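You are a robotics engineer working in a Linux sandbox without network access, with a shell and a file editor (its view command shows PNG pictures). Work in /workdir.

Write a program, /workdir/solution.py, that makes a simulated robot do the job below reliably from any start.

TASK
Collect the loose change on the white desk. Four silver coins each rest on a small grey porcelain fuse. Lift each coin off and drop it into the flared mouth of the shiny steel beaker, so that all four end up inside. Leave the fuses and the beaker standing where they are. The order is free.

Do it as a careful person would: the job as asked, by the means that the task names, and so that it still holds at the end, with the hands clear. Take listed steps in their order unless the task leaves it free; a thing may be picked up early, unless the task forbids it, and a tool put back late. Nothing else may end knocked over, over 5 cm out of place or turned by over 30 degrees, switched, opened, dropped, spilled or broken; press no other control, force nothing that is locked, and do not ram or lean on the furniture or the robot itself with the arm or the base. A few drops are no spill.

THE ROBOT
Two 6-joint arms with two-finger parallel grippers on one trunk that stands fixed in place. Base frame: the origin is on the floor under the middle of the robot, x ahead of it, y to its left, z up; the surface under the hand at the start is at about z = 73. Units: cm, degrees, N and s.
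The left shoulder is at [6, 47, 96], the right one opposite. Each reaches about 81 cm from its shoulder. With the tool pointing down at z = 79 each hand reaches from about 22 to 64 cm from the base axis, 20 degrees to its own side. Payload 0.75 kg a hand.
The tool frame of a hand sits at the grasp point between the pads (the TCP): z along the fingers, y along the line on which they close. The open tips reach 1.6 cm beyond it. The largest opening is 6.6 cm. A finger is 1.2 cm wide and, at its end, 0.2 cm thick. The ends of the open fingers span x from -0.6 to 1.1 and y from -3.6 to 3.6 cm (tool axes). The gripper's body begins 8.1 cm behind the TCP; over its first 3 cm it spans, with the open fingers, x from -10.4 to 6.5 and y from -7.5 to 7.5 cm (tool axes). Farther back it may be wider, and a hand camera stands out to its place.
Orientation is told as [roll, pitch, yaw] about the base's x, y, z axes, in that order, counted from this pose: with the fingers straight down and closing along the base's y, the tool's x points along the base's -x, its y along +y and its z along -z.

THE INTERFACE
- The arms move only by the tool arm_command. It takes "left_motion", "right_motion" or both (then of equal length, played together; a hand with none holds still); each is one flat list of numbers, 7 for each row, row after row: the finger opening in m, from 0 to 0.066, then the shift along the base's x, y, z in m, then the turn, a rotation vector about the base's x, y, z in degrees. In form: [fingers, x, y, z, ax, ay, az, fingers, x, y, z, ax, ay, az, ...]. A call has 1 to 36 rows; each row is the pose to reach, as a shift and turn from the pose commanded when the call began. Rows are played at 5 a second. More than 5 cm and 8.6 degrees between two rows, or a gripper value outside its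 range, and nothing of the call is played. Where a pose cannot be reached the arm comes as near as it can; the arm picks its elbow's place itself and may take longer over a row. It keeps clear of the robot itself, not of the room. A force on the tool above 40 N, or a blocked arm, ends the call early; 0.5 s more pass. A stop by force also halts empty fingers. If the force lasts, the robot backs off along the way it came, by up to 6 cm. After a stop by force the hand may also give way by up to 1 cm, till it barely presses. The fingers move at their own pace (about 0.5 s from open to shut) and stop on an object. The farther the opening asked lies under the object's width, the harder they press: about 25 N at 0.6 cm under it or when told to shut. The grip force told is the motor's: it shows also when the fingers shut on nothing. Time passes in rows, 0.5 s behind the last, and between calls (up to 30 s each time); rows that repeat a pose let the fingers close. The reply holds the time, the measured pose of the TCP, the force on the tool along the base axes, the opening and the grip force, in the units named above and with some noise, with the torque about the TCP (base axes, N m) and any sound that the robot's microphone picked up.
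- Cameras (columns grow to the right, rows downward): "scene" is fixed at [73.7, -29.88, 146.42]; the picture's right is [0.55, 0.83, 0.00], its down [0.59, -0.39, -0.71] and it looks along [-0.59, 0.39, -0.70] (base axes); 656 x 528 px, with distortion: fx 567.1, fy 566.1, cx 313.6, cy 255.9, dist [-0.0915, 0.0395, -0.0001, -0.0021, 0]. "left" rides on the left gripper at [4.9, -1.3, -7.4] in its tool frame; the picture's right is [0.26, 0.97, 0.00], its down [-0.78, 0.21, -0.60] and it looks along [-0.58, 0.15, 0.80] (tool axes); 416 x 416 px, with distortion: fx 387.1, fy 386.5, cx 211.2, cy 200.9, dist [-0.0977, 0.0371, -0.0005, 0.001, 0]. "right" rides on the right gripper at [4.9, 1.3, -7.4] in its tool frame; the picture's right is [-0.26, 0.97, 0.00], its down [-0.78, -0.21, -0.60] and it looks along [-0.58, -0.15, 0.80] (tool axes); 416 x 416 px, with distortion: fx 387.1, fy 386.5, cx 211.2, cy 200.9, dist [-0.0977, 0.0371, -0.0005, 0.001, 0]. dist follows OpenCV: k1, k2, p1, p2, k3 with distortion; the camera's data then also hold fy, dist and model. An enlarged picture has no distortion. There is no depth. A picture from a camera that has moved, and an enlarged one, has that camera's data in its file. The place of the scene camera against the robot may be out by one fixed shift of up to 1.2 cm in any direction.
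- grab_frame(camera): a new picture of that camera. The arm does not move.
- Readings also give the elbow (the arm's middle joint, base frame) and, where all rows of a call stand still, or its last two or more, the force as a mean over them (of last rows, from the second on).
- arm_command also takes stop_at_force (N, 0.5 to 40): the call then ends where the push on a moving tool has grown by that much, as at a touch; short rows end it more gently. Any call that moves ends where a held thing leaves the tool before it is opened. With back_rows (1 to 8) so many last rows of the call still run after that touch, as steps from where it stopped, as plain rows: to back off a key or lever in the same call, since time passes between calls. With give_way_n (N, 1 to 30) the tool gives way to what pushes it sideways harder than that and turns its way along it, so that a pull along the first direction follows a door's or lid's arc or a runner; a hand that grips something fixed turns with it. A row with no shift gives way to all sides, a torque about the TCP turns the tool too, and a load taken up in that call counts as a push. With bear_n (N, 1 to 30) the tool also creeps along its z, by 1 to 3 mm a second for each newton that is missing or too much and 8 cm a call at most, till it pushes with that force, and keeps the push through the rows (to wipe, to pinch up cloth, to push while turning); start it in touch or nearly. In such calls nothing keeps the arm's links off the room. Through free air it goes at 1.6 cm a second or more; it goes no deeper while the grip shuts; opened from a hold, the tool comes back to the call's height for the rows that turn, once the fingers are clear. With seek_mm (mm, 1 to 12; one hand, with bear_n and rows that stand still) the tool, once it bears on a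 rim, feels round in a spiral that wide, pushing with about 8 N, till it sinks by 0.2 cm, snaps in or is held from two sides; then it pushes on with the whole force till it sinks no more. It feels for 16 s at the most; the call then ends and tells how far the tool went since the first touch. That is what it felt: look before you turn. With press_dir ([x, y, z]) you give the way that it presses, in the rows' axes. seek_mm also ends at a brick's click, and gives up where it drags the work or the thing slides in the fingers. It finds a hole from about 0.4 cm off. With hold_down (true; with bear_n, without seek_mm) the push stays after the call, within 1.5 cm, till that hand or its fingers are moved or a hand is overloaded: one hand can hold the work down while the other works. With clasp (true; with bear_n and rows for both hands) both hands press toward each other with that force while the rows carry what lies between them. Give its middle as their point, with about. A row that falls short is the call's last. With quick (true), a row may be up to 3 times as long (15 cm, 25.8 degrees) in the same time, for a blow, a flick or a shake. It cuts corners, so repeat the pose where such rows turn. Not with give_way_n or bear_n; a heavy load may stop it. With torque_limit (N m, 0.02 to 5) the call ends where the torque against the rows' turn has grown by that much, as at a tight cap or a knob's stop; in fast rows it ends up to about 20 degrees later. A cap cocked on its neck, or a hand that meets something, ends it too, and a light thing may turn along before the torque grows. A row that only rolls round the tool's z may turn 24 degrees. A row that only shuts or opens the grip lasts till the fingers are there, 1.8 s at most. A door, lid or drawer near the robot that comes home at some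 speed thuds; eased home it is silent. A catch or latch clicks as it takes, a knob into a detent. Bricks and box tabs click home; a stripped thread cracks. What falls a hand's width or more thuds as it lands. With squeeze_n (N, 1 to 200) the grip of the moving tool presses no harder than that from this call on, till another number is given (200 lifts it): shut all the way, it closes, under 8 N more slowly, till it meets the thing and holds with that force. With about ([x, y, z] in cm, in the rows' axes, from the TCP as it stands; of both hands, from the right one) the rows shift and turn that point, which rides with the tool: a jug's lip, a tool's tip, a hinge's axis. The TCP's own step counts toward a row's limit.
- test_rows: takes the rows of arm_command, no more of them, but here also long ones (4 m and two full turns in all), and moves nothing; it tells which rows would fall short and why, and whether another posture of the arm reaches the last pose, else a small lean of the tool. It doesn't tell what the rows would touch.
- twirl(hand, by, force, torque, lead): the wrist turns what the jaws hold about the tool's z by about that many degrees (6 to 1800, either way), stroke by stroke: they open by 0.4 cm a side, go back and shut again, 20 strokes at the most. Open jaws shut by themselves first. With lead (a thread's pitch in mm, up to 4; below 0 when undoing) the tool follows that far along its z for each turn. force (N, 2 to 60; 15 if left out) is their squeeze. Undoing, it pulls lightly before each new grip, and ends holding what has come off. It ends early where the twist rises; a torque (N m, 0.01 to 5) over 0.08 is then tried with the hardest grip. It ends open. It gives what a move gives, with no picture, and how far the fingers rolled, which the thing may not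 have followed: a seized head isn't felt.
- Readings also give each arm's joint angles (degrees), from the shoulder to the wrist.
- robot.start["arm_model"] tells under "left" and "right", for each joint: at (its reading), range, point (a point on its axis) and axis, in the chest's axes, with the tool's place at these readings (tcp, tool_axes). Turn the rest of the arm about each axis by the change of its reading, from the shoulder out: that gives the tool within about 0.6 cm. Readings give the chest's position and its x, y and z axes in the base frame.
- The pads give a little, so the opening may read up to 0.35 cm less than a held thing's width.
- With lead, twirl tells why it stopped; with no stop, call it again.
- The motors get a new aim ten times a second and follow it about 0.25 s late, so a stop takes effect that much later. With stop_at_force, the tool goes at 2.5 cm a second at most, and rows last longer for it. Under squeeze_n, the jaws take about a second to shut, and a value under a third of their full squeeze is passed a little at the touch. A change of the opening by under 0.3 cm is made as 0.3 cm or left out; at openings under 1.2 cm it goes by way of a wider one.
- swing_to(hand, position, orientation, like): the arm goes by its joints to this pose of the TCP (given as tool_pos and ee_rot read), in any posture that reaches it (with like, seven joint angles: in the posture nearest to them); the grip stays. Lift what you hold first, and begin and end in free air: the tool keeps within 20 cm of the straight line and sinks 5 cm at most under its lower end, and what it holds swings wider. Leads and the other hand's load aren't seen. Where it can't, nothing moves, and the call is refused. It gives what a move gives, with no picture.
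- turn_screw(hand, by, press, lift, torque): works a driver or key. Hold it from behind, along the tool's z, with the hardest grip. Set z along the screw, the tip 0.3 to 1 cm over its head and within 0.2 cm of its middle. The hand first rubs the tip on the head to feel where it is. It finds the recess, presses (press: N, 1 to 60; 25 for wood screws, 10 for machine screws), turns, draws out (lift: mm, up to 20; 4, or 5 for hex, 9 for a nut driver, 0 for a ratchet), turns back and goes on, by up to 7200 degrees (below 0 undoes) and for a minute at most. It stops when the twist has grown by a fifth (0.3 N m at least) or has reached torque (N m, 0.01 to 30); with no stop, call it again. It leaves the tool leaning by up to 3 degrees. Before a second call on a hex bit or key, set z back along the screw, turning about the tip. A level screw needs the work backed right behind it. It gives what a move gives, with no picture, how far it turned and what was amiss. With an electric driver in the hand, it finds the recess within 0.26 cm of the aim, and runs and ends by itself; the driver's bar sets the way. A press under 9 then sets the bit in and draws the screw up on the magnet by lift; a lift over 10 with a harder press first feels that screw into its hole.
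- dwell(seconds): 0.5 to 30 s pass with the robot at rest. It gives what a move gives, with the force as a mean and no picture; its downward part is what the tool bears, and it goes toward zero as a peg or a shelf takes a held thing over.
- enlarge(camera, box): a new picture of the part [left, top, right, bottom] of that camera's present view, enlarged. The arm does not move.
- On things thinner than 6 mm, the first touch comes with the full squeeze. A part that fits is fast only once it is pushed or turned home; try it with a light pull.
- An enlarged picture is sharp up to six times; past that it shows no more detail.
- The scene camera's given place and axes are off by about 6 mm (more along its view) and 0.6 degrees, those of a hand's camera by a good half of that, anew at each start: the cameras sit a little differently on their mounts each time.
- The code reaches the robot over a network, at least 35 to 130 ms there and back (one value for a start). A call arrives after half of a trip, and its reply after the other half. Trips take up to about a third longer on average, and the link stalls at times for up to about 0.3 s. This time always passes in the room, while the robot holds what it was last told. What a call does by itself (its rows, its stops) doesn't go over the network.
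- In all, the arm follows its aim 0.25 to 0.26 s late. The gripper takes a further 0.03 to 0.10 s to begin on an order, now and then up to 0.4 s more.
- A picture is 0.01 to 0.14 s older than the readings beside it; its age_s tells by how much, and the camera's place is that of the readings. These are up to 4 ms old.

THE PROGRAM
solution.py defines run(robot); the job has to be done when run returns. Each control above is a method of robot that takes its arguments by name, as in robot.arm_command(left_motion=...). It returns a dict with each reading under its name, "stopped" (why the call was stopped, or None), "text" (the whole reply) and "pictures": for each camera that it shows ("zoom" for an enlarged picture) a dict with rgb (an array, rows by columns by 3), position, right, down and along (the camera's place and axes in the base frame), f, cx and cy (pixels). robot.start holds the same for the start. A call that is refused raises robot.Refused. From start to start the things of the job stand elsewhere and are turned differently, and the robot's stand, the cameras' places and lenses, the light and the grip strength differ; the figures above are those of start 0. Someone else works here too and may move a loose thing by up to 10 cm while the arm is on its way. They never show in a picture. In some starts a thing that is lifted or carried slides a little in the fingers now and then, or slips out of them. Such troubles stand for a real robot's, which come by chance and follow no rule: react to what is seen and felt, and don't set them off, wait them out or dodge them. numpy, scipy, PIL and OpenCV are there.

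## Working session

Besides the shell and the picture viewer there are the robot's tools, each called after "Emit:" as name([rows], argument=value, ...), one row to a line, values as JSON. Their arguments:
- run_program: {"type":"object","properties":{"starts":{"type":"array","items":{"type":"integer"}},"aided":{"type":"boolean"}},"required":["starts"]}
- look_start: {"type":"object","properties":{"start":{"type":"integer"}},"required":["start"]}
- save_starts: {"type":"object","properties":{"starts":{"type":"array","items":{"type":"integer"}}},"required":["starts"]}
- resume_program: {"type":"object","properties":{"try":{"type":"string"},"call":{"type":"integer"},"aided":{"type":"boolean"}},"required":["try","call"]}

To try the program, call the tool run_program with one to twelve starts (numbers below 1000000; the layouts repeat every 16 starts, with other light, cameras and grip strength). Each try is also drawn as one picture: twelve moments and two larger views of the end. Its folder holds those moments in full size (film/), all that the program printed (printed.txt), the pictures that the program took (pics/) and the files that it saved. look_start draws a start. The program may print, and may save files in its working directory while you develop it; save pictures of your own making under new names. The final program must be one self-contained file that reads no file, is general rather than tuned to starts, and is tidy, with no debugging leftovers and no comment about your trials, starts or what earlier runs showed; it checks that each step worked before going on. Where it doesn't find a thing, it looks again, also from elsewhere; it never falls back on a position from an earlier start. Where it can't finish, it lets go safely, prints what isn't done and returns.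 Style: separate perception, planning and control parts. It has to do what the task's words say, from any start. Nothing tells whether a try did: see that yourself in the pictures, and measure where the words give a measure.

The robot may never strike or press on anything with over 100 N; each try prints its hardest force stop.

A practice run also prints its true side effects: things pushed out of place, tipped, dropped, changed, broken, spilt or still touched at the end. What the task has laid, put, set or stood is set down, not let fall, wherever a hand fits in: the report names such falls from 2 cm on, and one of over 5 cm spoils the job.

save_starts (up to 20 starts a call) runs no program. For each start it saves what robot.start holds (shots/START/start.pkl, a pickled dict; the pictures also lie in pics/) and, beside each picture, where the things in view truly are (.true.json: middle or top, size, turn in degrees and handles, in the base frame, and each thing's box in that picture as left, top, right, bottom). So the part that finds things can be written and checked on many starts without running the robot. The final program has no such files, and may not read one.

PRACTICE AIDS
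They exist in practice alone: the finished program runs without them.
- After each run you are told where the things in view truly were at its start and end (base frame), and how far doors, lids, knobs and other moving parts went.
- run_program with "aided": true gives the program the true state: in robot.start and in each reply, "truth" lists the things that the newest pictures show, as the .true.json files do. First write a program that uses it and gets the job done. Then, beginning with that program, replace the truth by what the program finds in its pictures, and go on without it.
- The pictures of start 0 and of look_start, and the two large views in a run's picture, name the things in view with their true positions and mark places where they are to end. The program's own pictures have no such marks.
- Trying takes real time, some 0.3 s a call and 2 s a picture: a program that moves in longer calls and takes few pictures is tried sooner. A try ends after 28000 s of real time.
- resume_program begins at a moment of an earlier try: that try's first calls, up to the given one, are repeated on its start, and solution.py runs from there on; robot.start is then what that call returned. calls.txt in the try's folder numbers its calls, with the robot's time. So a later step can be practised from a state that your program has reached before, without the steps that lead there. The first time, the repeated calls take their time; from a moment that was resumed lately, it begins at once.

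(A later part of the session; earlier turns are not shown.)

```bash
cd /workdir && ls && ls dev runs && cat src/0_head.py src/1_perception.py
```

```text
dev
pics
runs
shots
solution.py
src
start0
dev:
a.png
b.png
build.sh
collect.py
ctl.py
fault.py
fing.py
geo.py
hand0.png
hand1.png
hook.py
logs.py
mont.py
mounts.pkl
o1.txt
o2.txt
ring.py
scene0.png
scene1.png
scene2.png
scene3.png
sheet.py
slide.py
src_v1
src_v2
t2.py
t3.py
t4.py
t5.py
t6.py
tperc.py

runs:
002_start0
003_start0
004_start0
004_start1
004_start7
005_start2
005_start8
006_start0
007_start1
007_start11
007_start3
007_start4
007_start5
007_start7
008_start18
008_start22
008_start24
008_start25
008_start26
008_start28
008_start29
008_start30
009_start15
009_start33
009_start37
010_start1047
010_start123457
010_start271828
010_start333333
010_start40075
010_start48613
010_start52311
010_start615
010_start7724
010_start8086
010_start90210
010_start999001
"""Lift four coins off their fuses and drop them into the steel beaker.

The scene camera gives first guesses. Each coin is then measured against the fingertips with
the hand's own camera, pinched by its edge, and let go just over the beaker's mouth.
Lengths are in cm and places in the base frame, unless said otherwise.
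"""
from collections import namedtuple

import cv2
import numpy as np
from scipy.ndimage import gaussian_filter1d, maximum_filter
from scipy.optimize import least_squares
from scipy.spatial.transform import Rotation

# The things of the job.
COIN_COUNT = 4
COIN_WIDTH = 3.1
COIN_THICKNESS = 0.2
COIN_RING = 1.28            # radius of the ring engraved in a coin's face
FUSE_HEIGHT = 4.3
BEAKER_HEIGHT = 11.0
BEAKER_RADIUS = 3.85
DESK_Z = 73.0
RIM_Z = DESK_Z + BEAKER_HEIGHT
WORK_AREA = np.array([[18.0, -45.0], [68.0, 45.0]])

# The hand, in its tool frame. A finger's y counts outward from its pad.
WIDE_OPEN = 6.6
TIP_Z = 1.6
TIP_NEAR = np.array([0.89, 0.0, TIP_Z])     # corners of a finger's end; near is the camera's side
TIP_FAR = np.array([-0.11, -0.01, TIP_Z])
TIP_OUTER = np.array([0.87, 0.19, TIP_Z])
FAR_EDGE = np.array([-0.358, 0.098, -1.0])  # how its edges run on from there
OUTER_EDGE = np.array([0.205, 0.425, -1.0])
BODY = np.array([[-10.4, -7.5, -11.1], [6.5, 7.5, -8.1]])

UP = np.array([0.0, 0.0, 1.0])
POINTING_DOWN = np.diag([-1.0, 1.0, -1.0])


# ---------------------------------------------------------------------------------- geometry

def unit(vectors):
    return vectors / np.linalg.norm(vectors, axis=-1, keepdims=True)


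def turn(vector):
    """The rotation matrix of a rotation vector in radians."""
    return Rotation.from_rotvec(vector).as_matrix()


def turn_between(first, second):
    """The rotation vector that takes one set of axes to another."""
    return Rotation.from_matrix(second @ first.T).as_rotvec()


def squared_up(axes):
    left, _, right = np.linalg.svd(np.asarray(axes, float))
    return left @ right


def degrees_between(first, second):
    return np.degrees(np.arccos(np.clip(unit(first) @ unit(second), -1, 1)))


def apart(first, second):
    """The distance between two places, seen from above."""
    return float(np.hypot(first[0] - second[0], first[1] - second[1]))


def at_height(place, z):
    return np.array([place[0], place[1], z])


def spokes(normal, count):
    """Evenly spread unit vectors at right angles to a normal."""
    first = unit(np.cross([0.0, 1.0, 0.0], normal))
    angles = np.arange(count) * 2 * np.pi / count
    return np.outer(np.cos(angles), first) + np.outer(np.sin(angles), np.cross(normal, first))


def on_finger(points, side, gap):
    """Points of a finger (side -1 or 1) in the tool frame, at an opening."""
    return (points + [0.0, gap / 2, 0.0]) * [1.0, side, 1.0]


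def finger_hull(side, gap, length):
    """The corners of a wedge that holds the last part of a finger."""
    ends = np.array([TIP_NEAR, TIP_FAR, TIP_OUTER])
    far, outer = TIP_FAR + length * FAR_EDGE, TIP_OUTER + length * OUTER_EDGE
    roots = np.array([far, outer, [far[0], outer[1], far[2]], [outer[0], far[1], far[2]]])
    return on_finger(np.vstack([ends, roots]), side, gap)


# -------------------------------------------------------------------------------- perception

Coin = namedtuple("Coin", "place normal quality")   # place: the middle of its upper face
Circle = namedtuple("Circle", "place quality")
Mount = namedtuple("Mount", "place axes")           # a camera in its hand's tool frame

PLAIN_QUALITY = 0.5         # of a coin that was found by its outline alone


def camera_axes(picture):
    return squared_up(np.column_stack([picture["right"], picture["down"], picture["along"]]))


def project(picture, points):
    """The pixels of points given in a camera's own frame."""
    flat = points[..., :2] / np.maximum(points[..., 2:], 0.05)
    k1, k2, p1, p2 = picture.get("dist", np.zeros(5))[:4]
    square = np.minimum((flat ** 2).sum(axis=-1, keepdims=True), 2.0)
    mixed = np.clip(flat[..., :1] * flat[..., 1:], -1, 1)
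    bent = (flat * (1 + k1 * square + k2 * square ** 2) + 2 * mixed * [p1, p2]
            + (square + 2 * np.minimum(flat ** 2, 2.0)) * [p2, p1])
    return bent * [picture["f"], picture.get("fy", picture["f"])] + [picture["cx"], picture["cy"]]


def read_pixels(image, pixels, interpolation=cv2.INTER_CUBIC, border=cv2.BORDER_REPLICATE):
    pixels = np.clip(pixels, -9999, 9999).astype(np.float32)
    return cv2.remap(image, pixels, None, interpolation, borderMode=border)


class View:
    """A picture with its camera's pose, and which of its pixels show the desk's things."""

    def __init__(self, picture, place=None, axes=None):
        self.picture = picture
        self.place = np.asarray(picture["position"], float) if place is None else place
        self.axes = camera_axes(picture) if axes is None else axes
        self.shade = np.log(picture["rgb"].mean(axis=2) + 10).astype(np.float32)
        self.clear = np.pad(np.ones(np.subtract(self.shade.shape, 4), np.uint8), 2)

    def pixels(self, points):
        return project(self.picture, (points - self.place) @ self.axes)

    def hide(self, corners):
        """Leave out what lies behind a convex body."""
        outline = cv2.convexHull(np.clip(self.pixels(corners), -9999, 9999).astype(np.int32))
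        cv2.fillConvexPoly(self.clear, outline, 0)
        cv2.polylines(self.clear, [outline], True, 0, 7)

    def sample(self, points):
        """The log brightness at a grid of points, and whether each is seen."""
        pixels = self.pixels(points)
        seen = read_pixels(self.clear, pixels, cv2.INTER_NEAREST, cv2.BORDER_CONSTANT)
        return read_pixels(self.shade, pixels), seen > 0

    def plan(self, z, area, step):
        """The seen part of an area at height z as from above: points, brightness, seen."""
        coarse = level_grid(area, 1.0, z)
        inside = coarse[self.sample(coarse)[1]][:, :2]
        if len(inside) < 4:
            return None
        low, high = inside.min(axis=0) - 3, inside.max(axis=0) + 3
        points = level_grid([np.maximum(low, area[0]), np.minimum(high, area[1])], step, z)
        return (points, *self.sample(points))


def level_grid(area, step, z):
    x, y = np.meshgrid(*(np.arange(low, high, step) for low, high in zip(*area)))
    return np.dstack([x, y, np.full_like(x, z)])


def square_around(place, reach):
    return np.array([np.asarray(place[:2]) - reach, np.asarray(place[:2]) + reach])


def circle_votes(lines, seen, radius, least_seen):
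    """How well the lines of a plan follow a circle round each pixel.

    Lines are complex numbers with twice the angle of their normal, so clutter cancels out.
    """
    reach = int(radius) + 4
    y, x = np.mgrid[-reach:reach + 1, -reach:reach + 1]
    band = np.exp(-0.5 * (np.hypot(x, y) - radius) ** 2)
    band /= band.sum()
    pattern = band * np.exp(2j * np.arctan2(y, x))

    def correlate(image, kernel):
        return cv2.filter2D(image.astype(np.float32), -1, kernel.astype(np.float32),
                            borderType=cv2.BORDER_CONSTANT)

    votes = correlate(lines.real * seen, pattern.real) + correlate(lines.imag * seen, pattern.imag)
    return votes / np.maximum(correlate(seen, band), least_seen)


def best_peaks(votes, spacing, least, count):
    rows, columns = np.nonzero((votes == maximum_filter(votes, spacing)) & (votes > least))
    order = np.argsort(-votes[rows, columns])[:count]
    return list(zip(rows[order], columns[order]))


def slope(image, dx, dy):
    return cv2.Sobel(image, cv2.CV_32F, dx, dy, ksize=3) / (8 if dx + dy == 1 else 4)


def radial_profiles(view, centre, normal, radii, count=64):
    """The brightness along spokes round a centre: spokes, profiles, and where they are seen."""
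    ways = spokes(normal, 4 * count)
    shade, seen = view.sample(centre + ways[:, None] * radii[:, None])
    return ways[::4], gaussian_filter1d(shade, 1.5, axis=0, mode="wrap")[::4], seen[::4]


def groove_depths(profiles, step):
    """How much darker than both its sides each place of some radial profiles is."""
    smooth = gaussian_filter1d(profiles, 0.025 / step, axis=1, mode="nearest")
    side = int(round(0.09 / step))
    padded = np.pad(smooth, ((0, 0), (side, side)), mode="edge")
    depth = np.minimum(padded[:, 2 * side:], padded[:, :-2 * side]) - smooth
    bend = gaussian_filter1d(profiles, 0.04 / step, axis=1, order=2, mode="nearest")
    return np.where((bend == maximum_filter(bend, (1, side))) & (depth > 0.004), depth, 0.0)


def trace_ring(view, centre, smallest, largest):
    """Points on a thin dark oval round about a centre, picked by random sampling."""
    step = 0.015
    radii = np.arange(0.8 * smallest - 0.1, 1.15 * largest + 0.1, step)
    ways, profiles, seen = radial_profiles(view, centre, UP, radii)
    depths = groove_depths(profiles, step) * seen
    deepest = np.argsort(-depths, axis=1)[:, :3]
    found = np.where(np.take_along_axis(depths, deepest, 1) > 0, radii[deepest], 99.0)
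    x, y = ways[:, 0], ways[:, 1]
    terms = np.column_stack([np.ones(len(ways)), x, y, x * x - y * y, 2 * x * y])
    chance, tries, sector = np.random.default_rng(0), 1200, len(ways) // 6
    picks = chance.integers(len(ways), size=(tries, 1)) + sector * np.arange(5)
    picks = (picks + chance.integers(sector // 2, size=(tries, 5))) % len(ways)
    ranks = chance.choice(3, size=(tries, 5), p=[0.65, 0.25, 0.1])
    ovals = np.linalg.solve(terms[picks], found[picks, ranks][..., None])[..., 0]
    ovals = ovals[(ovals[:, 0] > smallest) & (ovals[:, 0] < largest)
                  & (np.hypot(ovals[:, 3], ovals[:, 4]) < 0.2)]
    if not len(ovals):
        return None
    misses = np.abs((ovals @ terms.T)[..., None] - found).min(axis=2)
    best = np.clip(1 - (misses / 0.05) ** 2, 0, 1).sum(axis=1).argmax()
    hits = misses[best] < 0.05
    if hits.sum() < 0.4 * len(ways):
        return None
    return (centre + ways * (terms @ ovals[best])[:, None])[hits], ovals[best, 0]


def fit_ring(view, points, centre, normal, expected):
    """The centre and normal of a coin's ring that the camera sees through these points."""
    rays, across = points - view.place, spokes(normal, 4)[:2]

    def misses(guess):
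        middle, facing = guess[:3] - view.place, unit(normal + guess[3:] @ across)
        met = rays * (middle @ facing / (rays @ facing))[:, None]
        return np.append(np.linalg.norm(met - middle, axis=1) - COIN_RING,
                         0.03 * (facing - expected))

    fit = least_squares(misses, np.append(centre, [0, 0]), loss="cauchy", f_scale=0.015)
    return fit.x[:3], unit(normal + fit.x[3:] @ across), np.abs(fit.fun[:-3])


def measure_coin(view, centre, smallest, largest):
    """The coin whose ring shows round a centre with a radius in the given range, or None."""
    traced = trace_ring(view, centre, smallest, largest)
    if traced is None:
        return None
    points, radius = traced
    centre = view.place + (centre - view.place) * COIN_RING / radius
    centre, normal, _ = fit_ring(view, points, centre, UP, UP)
    step = 0.005
    radii = COIN_RING + np.arange(-0.25, 0.25, step)
    near = np.abs(radii - COIN_RING) < 0.08
    for _ in range(2):
        ways, profiles, seen = radial_profiles(view, centre, normal, radii)
        seen = seen[:, near].all(axis=1)
        depths = (groove_depths(profiles, step) * near)
        marked = seen & (depths.max(axis=1) > 0)
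        if marked.sum() < 0.4 * len(ways):
            return None
        points = (centre + ways * radii[depths.argmax(axis=1)][:, None])[marked]
        centre, normal, misses = fit_ring(view, points, centre, normal, UP)
    return Coin(centre, normal, (misses < 0.03).sum() / max(seen.sum(), 0.7 * len(ways)))


def apparent_radii(view, radius, lowest, highest, slack):
    """The least and greatest radius of a circle between two heights, in a plan halfway up."""
    above = view.place[2] - (lowest + highest) / 2
    return (radius * (1 - slack) * above / (view.place[2] - lowest),
            radius * (1 + slack) * above / (view.place[2] - highest))


def find_rings(view, area, lowest, highest):
    """The coins whose engraved rings show in an area, between two heights."""
    step = 0.06
    plan = view.plan((lowest + highest) / 2, area, step)
    if plan is None:
        return []
    points, shade, seen = plan
    smooth = cv2.GaussianBlur(shade, (0, 0), 0.8)
    xx, yy, xy = slope(smooth, 2, 0), slope(smooth, 0, 2), slope(smooth, 1, 1)
    grooves = (xx - yy + 2j * xy) * (xx + yy > 0)
    grooves /= np.abs(grooves) + 0.008
    smallest, largest = apparent_radii(view, COIN_RING, lowest, highest, 0.06)
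    votes = np.max([circle_votes(grooves, seen, radius / step, 0.7)
                    for radius in np.arange(smallest, largest + step, step)], axis=0)
    coins = (measure_coin(view, points[peak], smallest, largest)
             for peak in best_peaks(votes, 15, 0.07, 8))
    return [coin for coin in coins if coin and degrees_between(coin.normal, UP) < 35]


def measure_outline(view, centre, radius, least_seen, walled):
    """Fit a level circle to the edges near a guess: its centre, radius and matching share.

    A walled thing shows a second edge on the camera's side, so that side is left out of the fit.
    """
    scale = guessed = radius
    radii = np.arange(-0.2, 0.2, 0.008)
    for slack in (0.12, 0.09, 0.06):
        ways, profiles, seen = radial_profiles(view, centre, UP, radius + scale * radii)
        seen = seen[:, np.abs(radii) < slack + 0.025].all(axis=1)
        if walled:
            seen &= ways @ unit(at_height(view.place - centre, 0.0)) < 0.4
        edges = np.abs(gaussian_filter1d(profiles, 2.5, axis=1, order=1, mode="nearest"))
        edges *= (edges == maximum_filter(edges, (1, 5))) & (np.abs(radii) < slack)
        marked = seen & (edges.max(axis=1) > 0.004)
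        if marked.sum() < 12:
            return None
        rim = (centre + ways * (radius + scale * radii[edges.argmax(axis=1)])[:, None])[marked, :2]
        fit = least_squares(
            lambda guess: np.append(np.linalg.norm(rim - guess[:2], axis=1) - guess[2],
                                    0.5 * (guess[2] - guessed)),
            np.append(centre[:2], radius), loss="cauchy", f_scale=0.03 * scale)
        centre, radius = at_height(fit.x, centre[2]), fit.x[2]
    matching = (np.abs(fit.fun[:-1]) < 0.047 * scale).sum()
    return centre, radius, matching / max(seen.sum(), least_seen * len(ways))


def find_outlines(view, area, radius, lowest, highest, least_seen, walled=False):
    """Level circles of a known radius, with their centres in an area and between two heights."""
    step = radius / 32
    plan = view.plan((lowest + highest) / 2, area + np.array([[-1.4], [1.4]]) * radius, step)
    if plan is None:
        return []
    points, shade, seen = plan
    smooth = cv2.GaussianBlur(shade, (0, 0), 1.2)
    edges = (slope(smooth, 1, 0) + 1j * slope(smooth, 0, 1)) ** 2
    edges /= np.abs(edges) + 0.012 ** 2
    seen = cv2.erode(seen.astype(np.uint8), np.ones((5, 5), np.uint8))
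    smallest, largest = apparent_radii(view, radius, lowest, highest, 0.04)
    radii = np.linspace(smallest, largest, int((largest - smallest) / step / 1.5) + 2)
    votes = np.array([circle_votes(edges, seen, size / step, least_seen) for size in radii])
    votes *= ((points[..., :2] >= area[0]) & (points[..., :2] <= area[1])).all(axis=2)
    circles = []
    for row, column in best_peaks(votes.max(axis=0), 19, 0.3, 4):
        by_size = votes[:, row, column]
        fit = measure_outline(view, points[row, column], radii[by_size.argmax()], least_seen, walled)
        if fit and 0.96 * smallest < fit[1] < 1.04 * largest:
            place = view.place + (fit[0] - view.place) * radius / fit[1]
            circles.append(Circle(place, fit[2] * by_size.max()))
    return circles


def find_coins(view, area, lowest, highest, least_quality):
    """The coins in an area whose faces lie between two heights, the clearest first.

    A coin's back has no ring, so a plain outline also counts, though for less.
    """
    if view.place[2] < highest + 2:
        return []
    plain = [Coin(circle.place, UP, PLAIN_QUALITY) for circle in
             find_outlines(view, area, COIN_WIDTH / 2, lowest, highest, 0.6, walled=True)
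             if circle.quality > 0.6]
    ringed = [coin for coin in find_rings(view, area, lowest, highest)
              if coin.quality > least_quality]
    return distinct(coin for coin in ringed + plain if lowest - 1.0 < coin.place[2] < highest + 1.0)


def distinct(coins):
    kept = []
    for coin in sorted(coins, key=lambda coin: -coin.quality):
        if all(apart(coin.place, other.place) > 2.0 for other in kept):
            kept.append(coin)
    return kept


def find_mouth(view, expected=None):
    """The middle of the beaker's mouth, or None. Less of it need show where it is expected."""
    area, least_seen = (WORK_AREA, 0.65) if expected is None else (square_around(expected, 5), 0.35)
    circles = find_outlines(view, area, BEAKER_RADIUS, RIM_Z - 1.0, RIM_Z + 1.0, least_seen)
    if not circles:
        return None
    best = max(circles, key=lambda circle: circle.quality)
    foreseen = expected is not None and apart(best.place, expected) < 1.5
    return best if best.quality > (0.3 if foreseen else 0.52) else None


def finger_outline(picture, mount, gap):
    """Pixels on the outline of the fingers' ends, and the outward normals there."""
    edges = [(TIP_NEAR, TIP_FAR - TIP_NEAR, np.linspace(0.15, 0.85, 10), 1),
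             (TIP_FAR, FAR_EDGE, np.linspace(0.25, 2.5, 10), 1),
             (TIP_OUTER, OUTER_EDGE, np.linspace(0.2, 2.0, 10), -1)]
    points, ahead = [], []
    for side in (-1, 1):
        for corner, way, lengths, sense in edges:
            points.append(on_finger(corner + np.outer(lengths, way), side, gap))
            ahead.append(on_finger(corner + np.outer(lengths - 0.01 * sense * side, way), side, gap))
    pixels, further = (project(picture, (np.vstack(p) - mount.place) @ mount.axes)
                       for p in (points, ahead))
    return pixels, unit(further - pixels)[:, ::-1] * [1, -1]


def search_mount(shots, given):
    """Shift a camera's given mount until the dark fingers roughly match their outline."""
    shifts = np.mgrid[-48:49:2, -48:49:2].reshape(2, -1).T
    greys = [cv2.GaussianBlur(picture["rgb"].mean(axis=2).astype(np.float32), (0, 0), 1.5)
             for picture, _ in shots]
    best = (-np.inf, given)
    for forward in np.arange(-2.0, 2.01, 0.1):
        mount = Mount(given.place + forward * given.axes[:, 2], given.axes)
        contrast = 0
        for (picture, gap), grey in zip(shots, greys):
            pixels, normals = finger_outline(picture, mount, gap)
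            outer, inner = (read_pixels(grey, pixels + away * normals + shifts[:, None],
                                        cv2.INTER_LINEAR) for away in (3, -3))
            contrast = contrast + np.clip(outer - inner, -25, 25).mean(axis=1)
        if contrast.max() > best[0]:
            depth = (TIP_NEAR - mount.place) @ mount.axes[:, 2]
            aside = mount.axes[:, :2] @ shifts[contrast.argmax()] * depth / picture["f"]
            best = (contrast.max(), Mount(mount.place - aside, mount.axes))
    return best[1]


def fit_mount(shots, given):
    """Where a hand's camera truly sits, from (picture, opening) pairs of the empty hand.

    Returns None unless every edge of both fingertips was found.
    """
    def mounted(change):
        return Mount(change[:3], turn(change[3:]) @ given.axes)

    greys = [cv2.GaussianBlur(picture["rgb"].mean(axis=2).astype(np.float32), (0, 0), 0.7)
             for picture, _ in shots]
    change = np.append(search_mount(shots, given).place, np.zeros(3))
    for reach in (7, 4, 2.5):
        offsets, targets = np.arange(-reach, reach + 0.1, 0.125), []
        for (picture, gap), grey in zip(shots, greys):
            pixels, normals = finger_outline(picture, mounted(change), gap)
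            across = read_pixels(grey, pixels[:, None] + normals[:, None] * offsets[:, None])
            rise = gaussian_filter1d(across, 5, axis=1, order=1, mode="nearest") / 0.125
            edge = pixels + normals * offsets[rise.argmax(axis=1)][:, None]
            targets.append((edge, normals, rise.max(axis=1) > 4))

        def misses(change):
            outline = [((finger_outline(picture, mounted(change), gap)[0] - edge) * normals)
                       .sum(axis=1) * found
                       for (picture, gap), (edge, normals, found) in zip(shots, targets)]
            return np.concatenate(outline + [change[3:] / np.radians(0.5)])

        fit = least_squares(misses, change, loss="cauchy", f_scale=0.5, x_scale="jac")
        change = fit.x
    matched = np.array([found for _, _, found in targets]).ravel() & (np.abs(fit.fun[:-3]) < 0.8)
    per_edge = matched.reshape(len(shots), 6, -1).sum(axis=(0, 2))
    return mounted(change) if per_edge.min() >= 5 else None


def zoom_boxes(view, area, zoom=3.0):
    """Overlapping parts of a picture that together show an area of the desk."""
    grid = level_grid(area, 2.0, DESK_Z + FUSE_HEIGHT / 2)
    pixels = view.pixels(grid)[view.sample(grid)[1]]
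    if not len(pixels):
        return []
    whole = np.array(view.shade.shape[::-1])
    size, overlap = whole / zoom, 0.055 * whole[0]
    low = np.clip(pixels.min(axis=0) - overlap / 2, 0, whole - size)
    high = np.clip(pixels.max(axis=0) + overlap / 2 - size, low, whole - size)
    counts = np.ceil((high - low) / (size - overlap)).astype(int) + 1
    corners = [np.array([x, y]) for y in np.linspace(low[1], high[1], counts[1])
               for x in np.linspace(low[0], high[0], counts[0])]
    return [[int(v) for v in (*corner, *(corner + size))] for corner in corners
            if (np.abs(pixels - corner - size / 2) < (size - overlap) / 2).all(axis=1).any()]
```

```bash
cd /workdir && cat src/2_planning.py src/3_control.py
```

```text
# ---------------------------------------------------------------------------------- planning

PINCH = np.array([0.25, 0.0, 0.6])      # where a coin is held, in the tool frame
APPROACH_GAP = 5.0
RELEASE_GAP = 4.2
DROP_Z = RIM_Z + 2.0
TRAVEL_Z = RIM_Z + TIP_Z + 3.0
SURVEY_Z = RIM_Z + 14.0
WRIST_REACH = 57.5

Obstacle = namedtuple("Obstacle", "top radius")     # an upright cylinder
Pinch = namedtuple("Pinch", "axes point cost")      # point: the coin's middle, in the tool frame


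class Chain:
    """The kinematics of one arm; joint angles in radians."""

    def __init__(self, start, hand):
        model = start["arm_model"][hand]
        chest, origin = np.array(start["chest axes"]).T, np.array(start["chest position"])
        self.moving = [i for i, axis in enumerate(model["axis"]) if np.any(axis)]
        self.home = np.radians(model["at"])[self.moving]
        self.limits = np.radians(model["range"])[self.moving]
        self.points = np.array(model["point"])[self.moving] @ chest.T + origin
        self.axles = unit(np.array(model["axis"])[self.moving] @ chest.T)
        self.tcp = chest @ model["tcp"] + origin
        self.tool = squared_up(chest @ np.array(model["tool_axes"]).T)
        self.shoulder = self.points[1]
        self.hand_length = np.linalg.norm(self.tcp - self.points[4])

    def pose(self, joints):
        """The tool's place and axes, and the Jacobian."""
        rotation, shift, axles, points = np.eye(3), np.zeros(3), [], []
        steps = turn(self.axles * (joints - self.home)[:, None])
        for axle, point, step in zip(self.axles, self.points, steps):
            axles.append(rotation @ axle)
            points.append(rotation @ point + shift)
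            shift, rotation = shift + rotation @ (point - step @ point), rotation @ step
        place = rotation @ self.tcp + shift
        jacobian = np.hstack([np.cross(axles, place - np.array(points)), axles]).T
        return place, rotation @ self.tool, jacobian

    def solve(self, place, axes, joints):
        """The joint angles for a pose, found from the given ones; None if there are none."""
        for _ in range(40):
            now, facing, jacobian = self.pose(joints)
            error = np.append(place - now, turn_between(facing, axes))
            if np.abs(error).max() < 1e-4:
                inside = (joints > self.limits[:, 0]) & (joints < self.limits[:, 1])
                return joints if inside.all() else None
            step = np.linalg.lstsq(jacobian, error, rcond=1e-5)[0]
            joints = joints + step / max(1.0, np.abs(step).max() / 0.3)
        return None

    def stretch(self, place, axes):
        """How far the wrist is from the shoulder at a pose."""
        return np.linalg.norm(place - self.hand_length * axes[:, 2] - self.shoulder)

    def reaches(self, place, axes):
        return (self.stretch(place, axes) < WRIST_REACH
                and self.solve(place, axes, self.home) is not None)

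    def bearing(self, place):
        """The yaw at which the hand faces straight away from the shoulder."""
        return np.degrees(np.arctan2(place[1] - self.shoulder[1], place[0] - self.shoulder[0]))


def attitude(yaw, lean=0.0):
    """The axes of a tool that points down, its fingers leaning ahead, in degrees."""
    return turn(np.radians([0, 0, yaw])) @ turn(np.radians([0, -lean, 0])) @ POINTING_DOWN


def hand_points(gap):
    """Points all over the fingers and the underside of the gripper's body."""
    fingers = [finger_hull(side, gap, length) for side in (-1, 1) for length in np.arange(1, 9.1)]
    underside = level_grid(BODY[:, :2] + [[0.0], [0.5]], 1.0, BODY[1, 2])
    return np.vstack(fingers + [underside.reshape(-1, 3)])


def clearance(points, obstacle):
    """How far some points stay from an obstacle as they come straight down."""
    beside = np.linalg.norm(points[:, :2] - obstacle.top[:2], axis=1) - obstacle.radius
    return np.maximum(beside, points[:, 2] - obstacle.top[2]).min()


def middle_of(coin):
    return coin.place - COIN_THICKNESS / 2 * coin.normal


def on_fuse(coin):
    return coin.place[2] > DESK_Z + 0.6 * FUSE_HEIGHT


def pinch_point(coin, lean):
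    """A coin with a free edge is taken well between the pads, any other with their lowest part."""
    if on_fuse(coin):
        return PINCH
    return TIP_NEAR - [0.15 if lean else 0.5, 0.0, COIN_THICKNESS / 2]


def plan_pinch(chain, coin, obstacles, swerve=0.0):
    """The best way to pinch a coin by its edge from above, or None.

    The hand is best turned by swerve degrees from facing away from its shoulder.
    """
    points, middle, options = hand_points(APPROACH_GAP), middle_of(coin), []
    for lean in range(0, 36, 5):
        point = pinch_point(coin, lean)
        for swing in range(-135, 136, 15):
            axes = attitude(chain.bearing(middle) + swing, lean)
            placed = middle + (points - point) @ axes.T
            room = min(clearance(placed, obstacle) for obstacle in obstacles)
            askew = max(0.0, abs(axes[:, 1] @ coin.normal) - 0.08)
            if room > 0.4:
                cost = abs(swing - swerve) / 30 + lean / 4 + 8 * max(0.0, 1.6 - room) + 30 * askew
                options.append(Pinch(axes, point, cost))
    for axes, point, cost in sorted(options, key=lambda option: option.cost):
        place = middle - axes @ point
        if chain.reaches(place, axes) and chain.reaches(at_height(place, TRAVEL_Z), axes):
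            return Pinch(axes, point, cost + chain.stretch(place, axes) / 5)
    return None


def plan_drop(chain, mouth):
    """The most upright pose that holds a coin just over the beaker's mouth, or None."""
    for lean in range(0, 56, 2):
        axes = attitude(chain.bearing(mouth), lean)
        place = at_height(mouth, DROP_Z) - axes @ PINCH
        if chain.reaches(place, axes) and chain.reaches(at_height(place, TRAVEL_Z), axes):
            return place, axes
    return None


def plan_look(chain, mount, target, z, swerve=0.0):
    """A pose at height z from which the hand's camera sees a target between the fingertips."""
    for lean in range(0, 46, 5):
        axes = attitude(chain.bearing(target) + swerve, lean)
        ray = axes @ (PINCH - mount.place)
        place = target - axes @ PINCH - ray * (target[2] - z - (axes @ PINCH)[2]) / ray[2]
        if chain.reaches(place, axes):
            return place, axes
    return None


def plan_survey(chain, mount):
    """Poses from which a hand's camera looks over its side of the desk."""
    side = np.sign(chain.shoulder[1])
    poses = (plan_look(chain, mount, np.array([x, side * y, DESK_Z]), SURVEY_Z)
             for x, y in ((42, 28), (38, 14), (36, 0), (50, 4), (52, 20), (28, 14), (40, -14)))
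    return [pose for pose in poses if pose]


def plan_rest(chain):
    """A pose off to the arm's own side."""
    place = chain.shoulder * [1, 0.92, 1] + [25.0, 0.0, 6.0]
    return place, attitude(chain.bearing(place))


# ----------------------------------------------------------------------------------- control

JOINT_PLAY = np.radians([0.2, 1.05, 0.5, 0.1, 0.12, 0.2])   # each way, before friction yields
SQUEEZE = 15.0


class Setback(Exception):
    """A step did not work; the job goes on by looking anew."""


class Arm:
    """Moves one arm, and takes pictures with its camera."""

    def __init__(self, robot, hand):
        self.robot, self.hand = robot, hand
        self.chain = Chain(robot.start, hand)
        self.twist = np.eye(3)          # from the tool's axes as read to its true ones
        self.twist_known = False
        self.lag = np.zeros(6)          # the middle of each joint's play, against its command
        self._read(robot.start)
        self.commanded = (self.place, self.axes)
        self.opening = WIDE_OPEN
        self.held_at = PINCH
        picture = robot.start["pictures"][hand]
        self.given_mount = Mount(self.axes.T @ (picture["position"] - self.place),
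                                 self.axes.T @ camera_axes(picture))
        self.mount, self.mount_known = self.given_mount, False
        self.finger_shots = [(picture, self.gap)]

    @property
    def axes(self):
        return self.read_axes @ self.twist

    def _read(self, reply):
        name = self.hand + "_"
        self.place = np.array(reply[name + "tool_pos"], float)
        rotation = Rotation.from_euler("xyz", reply[name + "ee_rot"], degrees=True)
        self.read_axes = rotation.as_matrix() @ POINTING_DOWN
        self.gap = reply[name + "finger_gap"]
        rough = np.radians(reply[name + "joint angles"])[self.chain.moving]
        fine = self.chain.solve(self.place, self.read_axes, rough)
        self.joints = rough if fine is None else fine

    def _play(self, rows, **options):
        """Play rows of (shift in cm, turn in degrees) at the present opening."""
        motion = [float(value) for shift, turned in rows
                  for value in (self.opening / 100, *(shift / 100), *turned)]
        try:
            reply = self.robot.arm_command(**{self.hand + "_motion": motion}, **options)
        except self.robot.Refused as refusal:
            raise Setback(f"the {self.hand} arm refused a move: {refusal}") from refusal
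        self._read(reply)
        if reply["stopped"]:
            self.commanded = self.chain.pose(self.joints + self.lag)[:2]
            raise Setback(f"the {self.hand} arm stopped: {reply['stopped']}")

    def _drive(self, joints, speed):
        """Go straight to the pose of some joint angles, aiming past each joint's play."""
        before = self.joints
        ways = np.sign(joints - before) * (np.abs(joints - before) > np.radians(0.1))
        aim = joints + self.lag + ways * JOINT_PLAY
        place, axes, _ = self.chain.pose(aim)
        shift, turned = place - self.commanded[0], np.degrees(turn_between(self.commanded[1], axes))
        count = max(2, 7.5 * np.linalg.norm(shift) / speed, np.linalg.norm(turned) / 5.5)
        time = np.linspace(0, 1, min(int(np.ceil(count)), 35) + 1)[1:]
        shares = np.append(time * time * (3 - 2 * time), 1.0)
        self._play([(shift * share, turned * share) for share in shares])
        self.commanded = (place, axes)
        moved, behind = self.joints - before, aim - self.joints
        self.lag = np.where(np.abs(moved) > np.radians(0.15), behind - np.sign(moved) * JOINT_PLAY,
                            np.clip(self.lag, behind - JOINT_PLAY, behind + JOINT_PLAY))

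    def move(self, place, axes, opening=None, speed=15.0):
        """Go straight to a pose, at up to a speed in cm/s."""
        joints = self.chain.solve(place, axes @ self.twist.T, self.joints)
        if joints is None:
            raise Setback(f"the {self.hand} arm cannot reach {np.round(place)}")
        if opening is not None:
            self.opening = opening
        self._drive(joints, speed)

    def nudge(self, shift):
        """Shift the fingertips sideways by a few mm with the wrist, which has the least play."""
        joints = self.joints.copy()
        joints[3:5] += np.linalg.solve(self.chain.pose(joints)[2][:2, 3:5], shift[:2])
        self._drive(joints, 5.0)

    def rise(self, speed=15.0):
        """Go straight up until the fingers are above the beaker's rim."""
        if self.place[2] < TRAVEL_Z - 1.0:
            self.move(at_height(self.place, TRAVEL_Z), self.axes, speed=speed)

    def travel(self, pose, opening=None):
        """Go to a planned pose above everything on the desk."""
        if pose is None:
            raise Setback(f"the {self.hand} arm has no pose for its next step")
        self.rise()
        self.move(*pose, opening, 15.0 if self.holds_coin() else 22.0)

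    def rest(self):
        pose = plan_rest(self.chain)
        if np.linalg.norm(pose[0] - self.place) > 3:
            self.travel(pose, None if self.holds_coin() else WIDE_OPEN)

    def set_fingers(self, opening, rows, **options):
        self.opening = opening
        self._play([(np.zeros(3), np.zeros(3))] * rows, **options)

    def grip(self, point):
        """Shut the fingers on a coin whose middle is at a point of the tool frame."""
        self.held_at = point
        self.set_fingers(0.0, 6, squeeze_n=SQUEEZE)

    def release(self):
        self.set_fingers(RELEASE_GAP, 3)

    def holds_coin(self):
        return self.opening == 0 and COIN_WIDTH - 0.6 < self.gap < COIN_WIDTH + 0.2

    def view(self, picture):
        """A picture of this hand's camera, with the corrected pose and without the hand."""
        view = View(picture, self.place + self.axes @ self.mount.place, self.axes @ self.mount.axes)
        for side in (-1, 1):
            view.hide(self.place + finger_hull(side, self.gap, 6.5) @ self.axes.T)
        if self.holds_coin():
            edge = self.held_at + (COIN_WIDTH / 2 + 0.2) * spokes(UP, 12)
            view.hide(self.place + edge @ self.axes.T)
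        return view

    def look(self):
        picture = self.robot.grab_frame(camera=self.hand)["pictures"][self.hand]
        if not self.mount_known and self.opening > COIN_WIDTH:
            self.finger_shots = self.finger_shots[-2:] + [(picture, self.gap)]
            mount = fit_mount(self.finger_shots, self.given_mount)
            if mount:
                self.mount, self.mount_known = mount, len(self.finger_shots) == 3
        return self.view(picture)

    def level_by(self, coin):
        """Correct the tool's axes by a coin that lies level, and return the coin as then seen."""
        tilt = degrees_between(coin.normal, UP)
        if coin.quality < 0.85 or tilt > (3.0 if self.twist_known else 10.0):
            return coin
        righting = turn(np.cross(coin.normal, UP) * (0.6 if self.twist_known else 1.0))
        self.twist, self.twist_known = self.read_axes.T @ righting @ self.axes, True
        return Coin(self.place + righting @ (coin.place - self.place), righting @ coin.normal,
                    coin.quality)
```

```bash
cd /workdir && cat src/4_job.py; cat dev/build.sh dev/hook.py dev/fault.py dev/logs.py
```

```text
# --------------------------------------------------------------------------------------- job

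COIN_HEIGHTS = (DESK_Z - 0.8, DESK_Z + FUSE_HEIGHT + 1.2)
SWERVES = (0, 30, -30, 60, -60)     # each new try at a coin comes from another side
MOST_SETBACKS = 14


class Job:
    """Takes the coins to the beaker one by one, and looks anew whenever a step fails."""

    def __init__(self, robot):
        self.robot = robot
        self.arms = [Arm(robot, hand) for hand in ("right", "left")]
        self.mouth = None
        self.leads = []         # coins that were sighted and are still to be taken
        self.tried = []         # where a coin was tried for in vain
        self.fuses = []         # the tops of the fuses whose coins were taken
        self.origin = None      # the pose in which the held coin was taken
        self.delivered = 0

    # Searching

    def scene_view(self):
        return View(self.robot.grab_frame(camera="scene")["pictures"]["scene"])

    def make_way(self, arm=None):
        for other in self.arms:
            if other is not arm:
                other.rest()

    def overviews(self, arms):
        """Views of the desk with their cameras' names: the scene's, then some by the hands."""
        self.make_way()
        yield "scene", self.scene_view()
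        for arm in arms:
            self.make_way(arm)
            for pose in plan_survey(arm.chain, arm.mount):
                arm.travel(pose)
                yield arm.hand, arm.look()

    def tries_at(self, coin):
        return sum(apart(coin.place, place) < 2.5 for place in self.tried)

    def outside_beaker(self, coin):
        return self.mouth is None or apart(coin.place, self.mouth) > BEAKER_RADIUS

    def search_coins(self):
        """The coins outside the beaker; as long as some are missing, the hands help to look."""
        for camera, view in self.overviews(self.arms if self.delivered < COIN_COUNT else []):
            coins = []
            for box in zoom_boxes(view, WORK_AREA, 3.0 if camera == "scene" else 1.8):
                zoom = self.robot.enlarge(camera=camera, box=box)["pictures"]["zoom"]
                coins += find_coins(View(zoom), WORK_AREA, *COIN_HEIGHTS)
            coins = [coin for coin in distinct(coins)
                     if self.outside_beaker(coin) and self.tries_at(coin) < len(SWERVES)]
            if coins:
                return sorted(coins, key=lambda coin: coin.place[1])
        return []

    def beaker_guesses(self, arm):
        if self.mouth is not None:
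            yield self.mouth
        for _, view in self.overviews([arm]):
            mouth = find_mouth(view)
            if mouth:
                yield mouth.place

    def sight_beaker(self, arm):
        """Measure the beaker's mouth from close by, wherever it stands by now."""
        for guess in self.beaker_guesses(arm):
            self.make_way(arm)
            arm.travel(plan_look(arm.chain, arm.mount, guess, TRAVEL_Z + 0.5))
            mouth = find_mouth(arm.look(), guess)
            if mouth:
                self.mouth = mouth.place
                return
        raise Setback("the beaker is nowhere to be seen")

    def watch_beaker(self):
        """Take note if the scene camera shows the beaker in a new place."""
        mouth = find_mouth(self.scene_view())
        if mouth and (self.mouth is None or apart(mouth.place, self.mouth) > 2.5):
            self.mouth = mouth.place

    def sight_coin(self, arm, coin, reach, depth):
        """Measure a coin anew, within a reach and a depth of where it was."""
        area, z = square_around(coin.place, reach + 2), coin.place[2]
        coins = [seen for seen in find_coins(arm.look(), area, z - depth, z + depth)
                 if self.outside_beaker(seen)]
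        if not coins:
            raise Setback(f"no coin shows near {np.round(coin.place)}")
        return min(coins, key=lambda seen: apart(seen.place, coin.place))

    # Taking a coin

    def pinch_for(self, arm, coin, swerve):
        fuses = self.fuses + [lead.place for lead in self.leads if on_fuse(lead)]
        obstacles = [Obstacle(top, COIN_WIDTH / 2) for top in fuses
                     if not (on_fuse(coin) and apart(top, coin.place) < COIN_WIDTH)]
        obstacles.append(Obstacle(self.mouth, BEAKER_RADIUS + 0.2))
        return plan_pinch(arm.chain, coin, obstacles, swerve)

    def arm_for(self, coin):
        """The arm that takes a coin most easily and also reaches the beaker."""
        pinches = {arm: self.pinch_for(arm, coin, 0.0) for arm in self.arms
                   if plan_drop(arm.chain, self.mouth)}
        able = [arm for arm in pinches if pinches[arm]]
        if not able:
            raise Setback(f"no arm can take the coin at {np.round(coin.place)} to the beaker")
        return min(able, key=lambda arm: pinches[arm].cost)

    def approach(self, arm, coin, swerve):
        """Bring the open fingers to 3 cm over a coin; gives the coin as measured, and the pinch."""
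        self.make_way(arm)
        arm.travel(plan_look(arm.chain, arm.mount, coin.place, TRAVEL_Z, swerve / 2), WIDE_OPEN)
        coin = arm.level_by(self.sight_coin(arm, coin, 4.0, 3.0))
        self.watch_beaker()
        pinch = self.pinch_for(arm, coin, swerve)
        if pinch is None:
            raise Setback(f"no room to pinch the coin at {np.round(coin.place)}")
        place = middle_of(coin) - pinch.axes @ pinch.point
        arm.move(at_height(place, TRAVEL_Z), pinch.axes, APPROACH_GAP)
        arm.move(place + 3.0 * UP, pinch.axes, speed=10.0)
        coin = arm.level_by(self.sight_coin(arm, coin, 1.5, 1.0))
        if arm.mount is arm.given_mount:
            raise Setback(f"the {arm.hand} fingertips do not show clearly")
        return coin, pinch

    def straddle(self, arm, coin, pinch):
        """Bring the fingers to both sides of a coin, checking by eye; gives the coin's place."""
        sink = 0.0 if on_fuse(coin) else 0.25
        height_slack = 0.4 if on_fuse(coin) else 0.07
        arm.move(middle_of(coin) - pinch.axes @ pinch.point - sink * UP, pinch.axes, speed=5.0)
        for tolerance in (0.1, 0.1, 0.1, 0.15, 0.2, 0.25):
            coin = self.sight_coin(arm, coin, 1.0, 0.6)
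            miss = middle_of(coin) - arm.place - arm.axes @ pinch.point
            if abs(miss[2]) > height_slack or np.linalg.norm(miss[:2]) > 0.8:
                arm.move(arm.place + miss - sink * UP, arm.axes, speed=4.0)
            elif np.linalg.norm(miss[:2]) > tolerance:
                arm.nudge(miss)
            else:
                return coin
        raise Setback("the fingers do not settle round the coin")

    def pick(self, lead):
        swerve = SWERVES[self.tries_at(lead) % len(SWERVES)]
        self.tried.append(lead.place)
        arm = self.arm_for(lead)
        coin, pinch = self.approach(arm, lead, swerve)
        coin = self.straddle(arm, coin, pinch)
        self.origin = (arm.place, arm.axes)
        arm.grip(pinch.point)
        if not arm.holds_coin():
            arm.set_fingers(APPROACH_GAP, 3)
            raise Setback("the fingers did not close on the coin")
        if on_fuse(coin):
            self.fuses.append(coin.place)
        arm.move(arm.place + 1.5 * UP, arm.axes, speed=4.0)
        arm.rise()
        if not arm.holds_coin():
            raise Setback("the coin slipped out as it was lifted")

    # Letting it go

    def deliver(self, arm):
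        self.sight_beaker(arm)
        pose = plan_drop(arm.chain, self.mouth)
        if pose is None:
            self.put_back(arm)
            raise Setback(f"the beaker is out of the {arm.hand} arm's reach")
        arm.move(at_height(pose[0], TRAVEL_Z), pose[1], speed=10.0)
        arm.move(*pose, speed=6.0)
        mouth = find_mouth(arm.look(), self.mouth)
        if not mouth or apart(mouth.place, arm.place + arm.axes @ arm.held_at) > 1.3:
            raise Setback("the beaker is not right under the coin")
        if not arm.holds_coin():
            raise Setback("the coin slipped out on its way")
        arm.release()
        self.delivered += 1

    def put_back(self, arm):
        """Set a held coin down where it was taken."""
        place, axes = self.origin
        arm.travel((at_height(place, TRAVEL_Z), axes))
        arm.move(place + 2.0 * UP, axes, speed=8.0)
        arm.move(place, axes, speed=3.0)
        arm.set_fingers(APPROACH_GAP, 3)

    # The whole

    def carrier(self):
        return next((arm for arm in self.arms if arm.holds_coin()), None)

    def step(self):
        """Do the next thing; False once no coin is left to be found."""
        if self.carrier():
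            self.deliver(self.carrier())
        elif not self.leads:
            self.leads = self.search_coins()
            return bool(self.leads)
        elif self.mouth is None:
            self.watch_beaker()
            near = self.arms[self.mouth is not None and int(self.mouth[1] > 0)]
            self.sight_beaker(near)
        else:
            self.pick(self.leads.pop(0))
        return True

    def clear_hands(self):
        for _ in range(3):
            try:
                if self.carrier():
                    self.put_back(self.carrier())
                self.make_way()
                return
            except Setback as setback:
                print(f"While clearing the hands, {setback}.")

    def run(self):
        setbacks, working = 0, True
        while working and setbacks < MOST_SETBACKS:
            try:
                working = self.step()
            except Setback as setback:
                setbacks += 1
                print(f"Trying anew: {setback}.")
        self.clear_hands()
        if self.delivered >= COIN_COUNT:
            print("Done: the coins are in the beaker.")
        else:
            print(f"Not done: {COIN_COUNT - self.delivered} of the coins did not get to the beaker.")


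def run(robot):
    Job(robot).run()
cd /workdir; cat src/*.py > solution.py; for f in "$@"; do cat dev/$f.py >> solution.py; done; python3 -c "import ast;ast.parse(open('solution.py').read())"


# ---- development logging
import pickle as _pickle
np.set_printoptions(precision=2,suppress=True,linewidth=200)
_LOG=[];_TXT=open('trace.txt','w')
def _p(*a): print(*a,file=_TXT,flush=True)
def _wrap(name,fmt):
    f=globals()[name]
    def g(*a,**k):
        r=f(*a,**k); _p('   ',name,fmt(a,r))
        if isinstance(a[0],View):
            v=a[0];pic=dict(v.picture);pic['rgb']=cv2.imencode('.png',pic['rgb'])[1]
            _LOG.append(dict(fn=name,pic=pic,place=v.place,axes=v.axes,clear=np.packbits(v.clear),args=a[1:],kw=k,n=_R.n,out=[tuple(c) for c in r] if isinstance(r,list) else (tuple(r) if r else None)))
        return r
    globals()[name]=g
_wrap('find_coins',lambda a,r:' '.join(f'{c.place}{np.degrees(c.normal[:2]).round(1)} q{c.quality:.2f}' for c in r))
_wrap('find_mouth',lambda a,r:r and f'{r.place} q{r.quality:.2f}')
_wrap('fit_mount',lambda a,r:r and r.place)
class _R:
    n=0
    def __init__(s,r): s.r=r;s.start=r.start;s.Refused=r.Refused
    def __getattr__(s,k):
        f=getattr(s.r,k)
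        def g(**kw):
            r=f(**kw);_R.n+=1
            if k=='arm_command':
                h='left' if 'left_motion' in kw else 'right';m=kw[h+'_motion']
                extra=[l for l in r['text'].split('\n') if not l.startswith(('left','right','clock','chest'))]
                _p(_R.n,f"t={r['clock']}",h[0],len(m)//7,f'o={m[-7]*100:.1f}',r[h+'_tool_pos'],r[h+'_ee_rot'],'gap',r[h+'_finger_gap'],'grip',r[h+'_grasp_force'],'F',r[h+'_force'],r['stopped'] or '',*extra)
            elif k!='enlarge': _p(_R.n,k,kw)
            return r
        return g
_nudge=Arm.nudge
def _n(s,d): _p('    nudge',d);return _nudge(s,d)
Arm.nudge=_n
_run=run
_print=print
def print(*a,**k):
    if 'file' not in k: _print('>>',*a,file=_TXT,flush=True)
    _print(*a,**k)
def run(robot):
    try:_run(_R(robot))
    finally:_pickle.dump(_LOG,open('log.pkl','wb'))


# ---- development fault injection
_deliver=Job.deliver
_F=dict(n=0)
def _d(s,arm):
    _F['n']+=1
    rng=np.random.default_rng(int(abs(s.robot.start['left_tool_pos'][0])*1000)+_F['n'])
    if _F['n'] in (1,4):
        u=rng.uniform(0.15,0.6)
        goal=at_height(arm.place+(s.mouth-arm.place)*u,TRAVEL_Z)
        if apart(goal,s.mouth)<6.0: goal=at_height(s.mouth+unit(at_height(goal-s.mouth,0))*6.0,TRAVEL_Z)
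        arm.move(goal,arm.axes)
        arm.set_fingers(3.6,3);arm.set_fingers(0.0,5)
        raise Setback(f'FAULT dropped at {goal.round(1)}')
    if _F['n']==3:
        a=rng.uniform(0,6.28);s.mouth=s.mouth+rng.uniform(3,10)*np.array([np.cos(a),np.sin(a),0]);print('FAULT mouth',s.mouth)
    return _deliver(s,arm)
Job.deliver=_d
import sys,pickle,json,time,glob,re; sys.path.insert(0,'/workdir/dev')
from sheet import sheet
exec(open('/workdir/src/0_head.py').read()+open('/workdir/src/1_perception.py').read())
np.set_printoptions(precision=2,suppress=True,linewidth=200)
def load(run):
    out=[]
    for e in pickle.load(open(run+'/log.pkl','rb')):
        pic=dict(e['pic']);pic['rgb']=cv2.imdecode(pic['rgb'],1)
        v=View(pic,e['place'],e['axes']);v.clear=np.unpackbits(e['clear'])[:v.clear.size].reshape(v.clear.shape).copy()
        e['view']=v;e['rgb']=pic['rgb'];e['run']=run;e['hand']=pic['rgb'].shape[:2]==(416,416);out.append(e)
    return out
def label(im,t):
    im=np.ascontiguousarray(im).copy();cv2.putText(im,t,(4,18),0,0.6,(255,255,0),2);return im
def truth(run):
    st=int(re.search(r'start(\d+)',run).group(1))%16
    T={}
    for f in glob.glob(f'/workdir/shots/{st}/pics/000_*.true.json'):
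        for o in json.load(open(f))['things']:
            T[(o['name'],tuple(np.round(o['centre'],1)))]=np.array(o['centre'])
    B=[v for k,v in T.items() if 'beaker' in k[0]][0]
    C=[v for k,v in T.items() if k[0]=='coin']
    return B,np.array(C)
```

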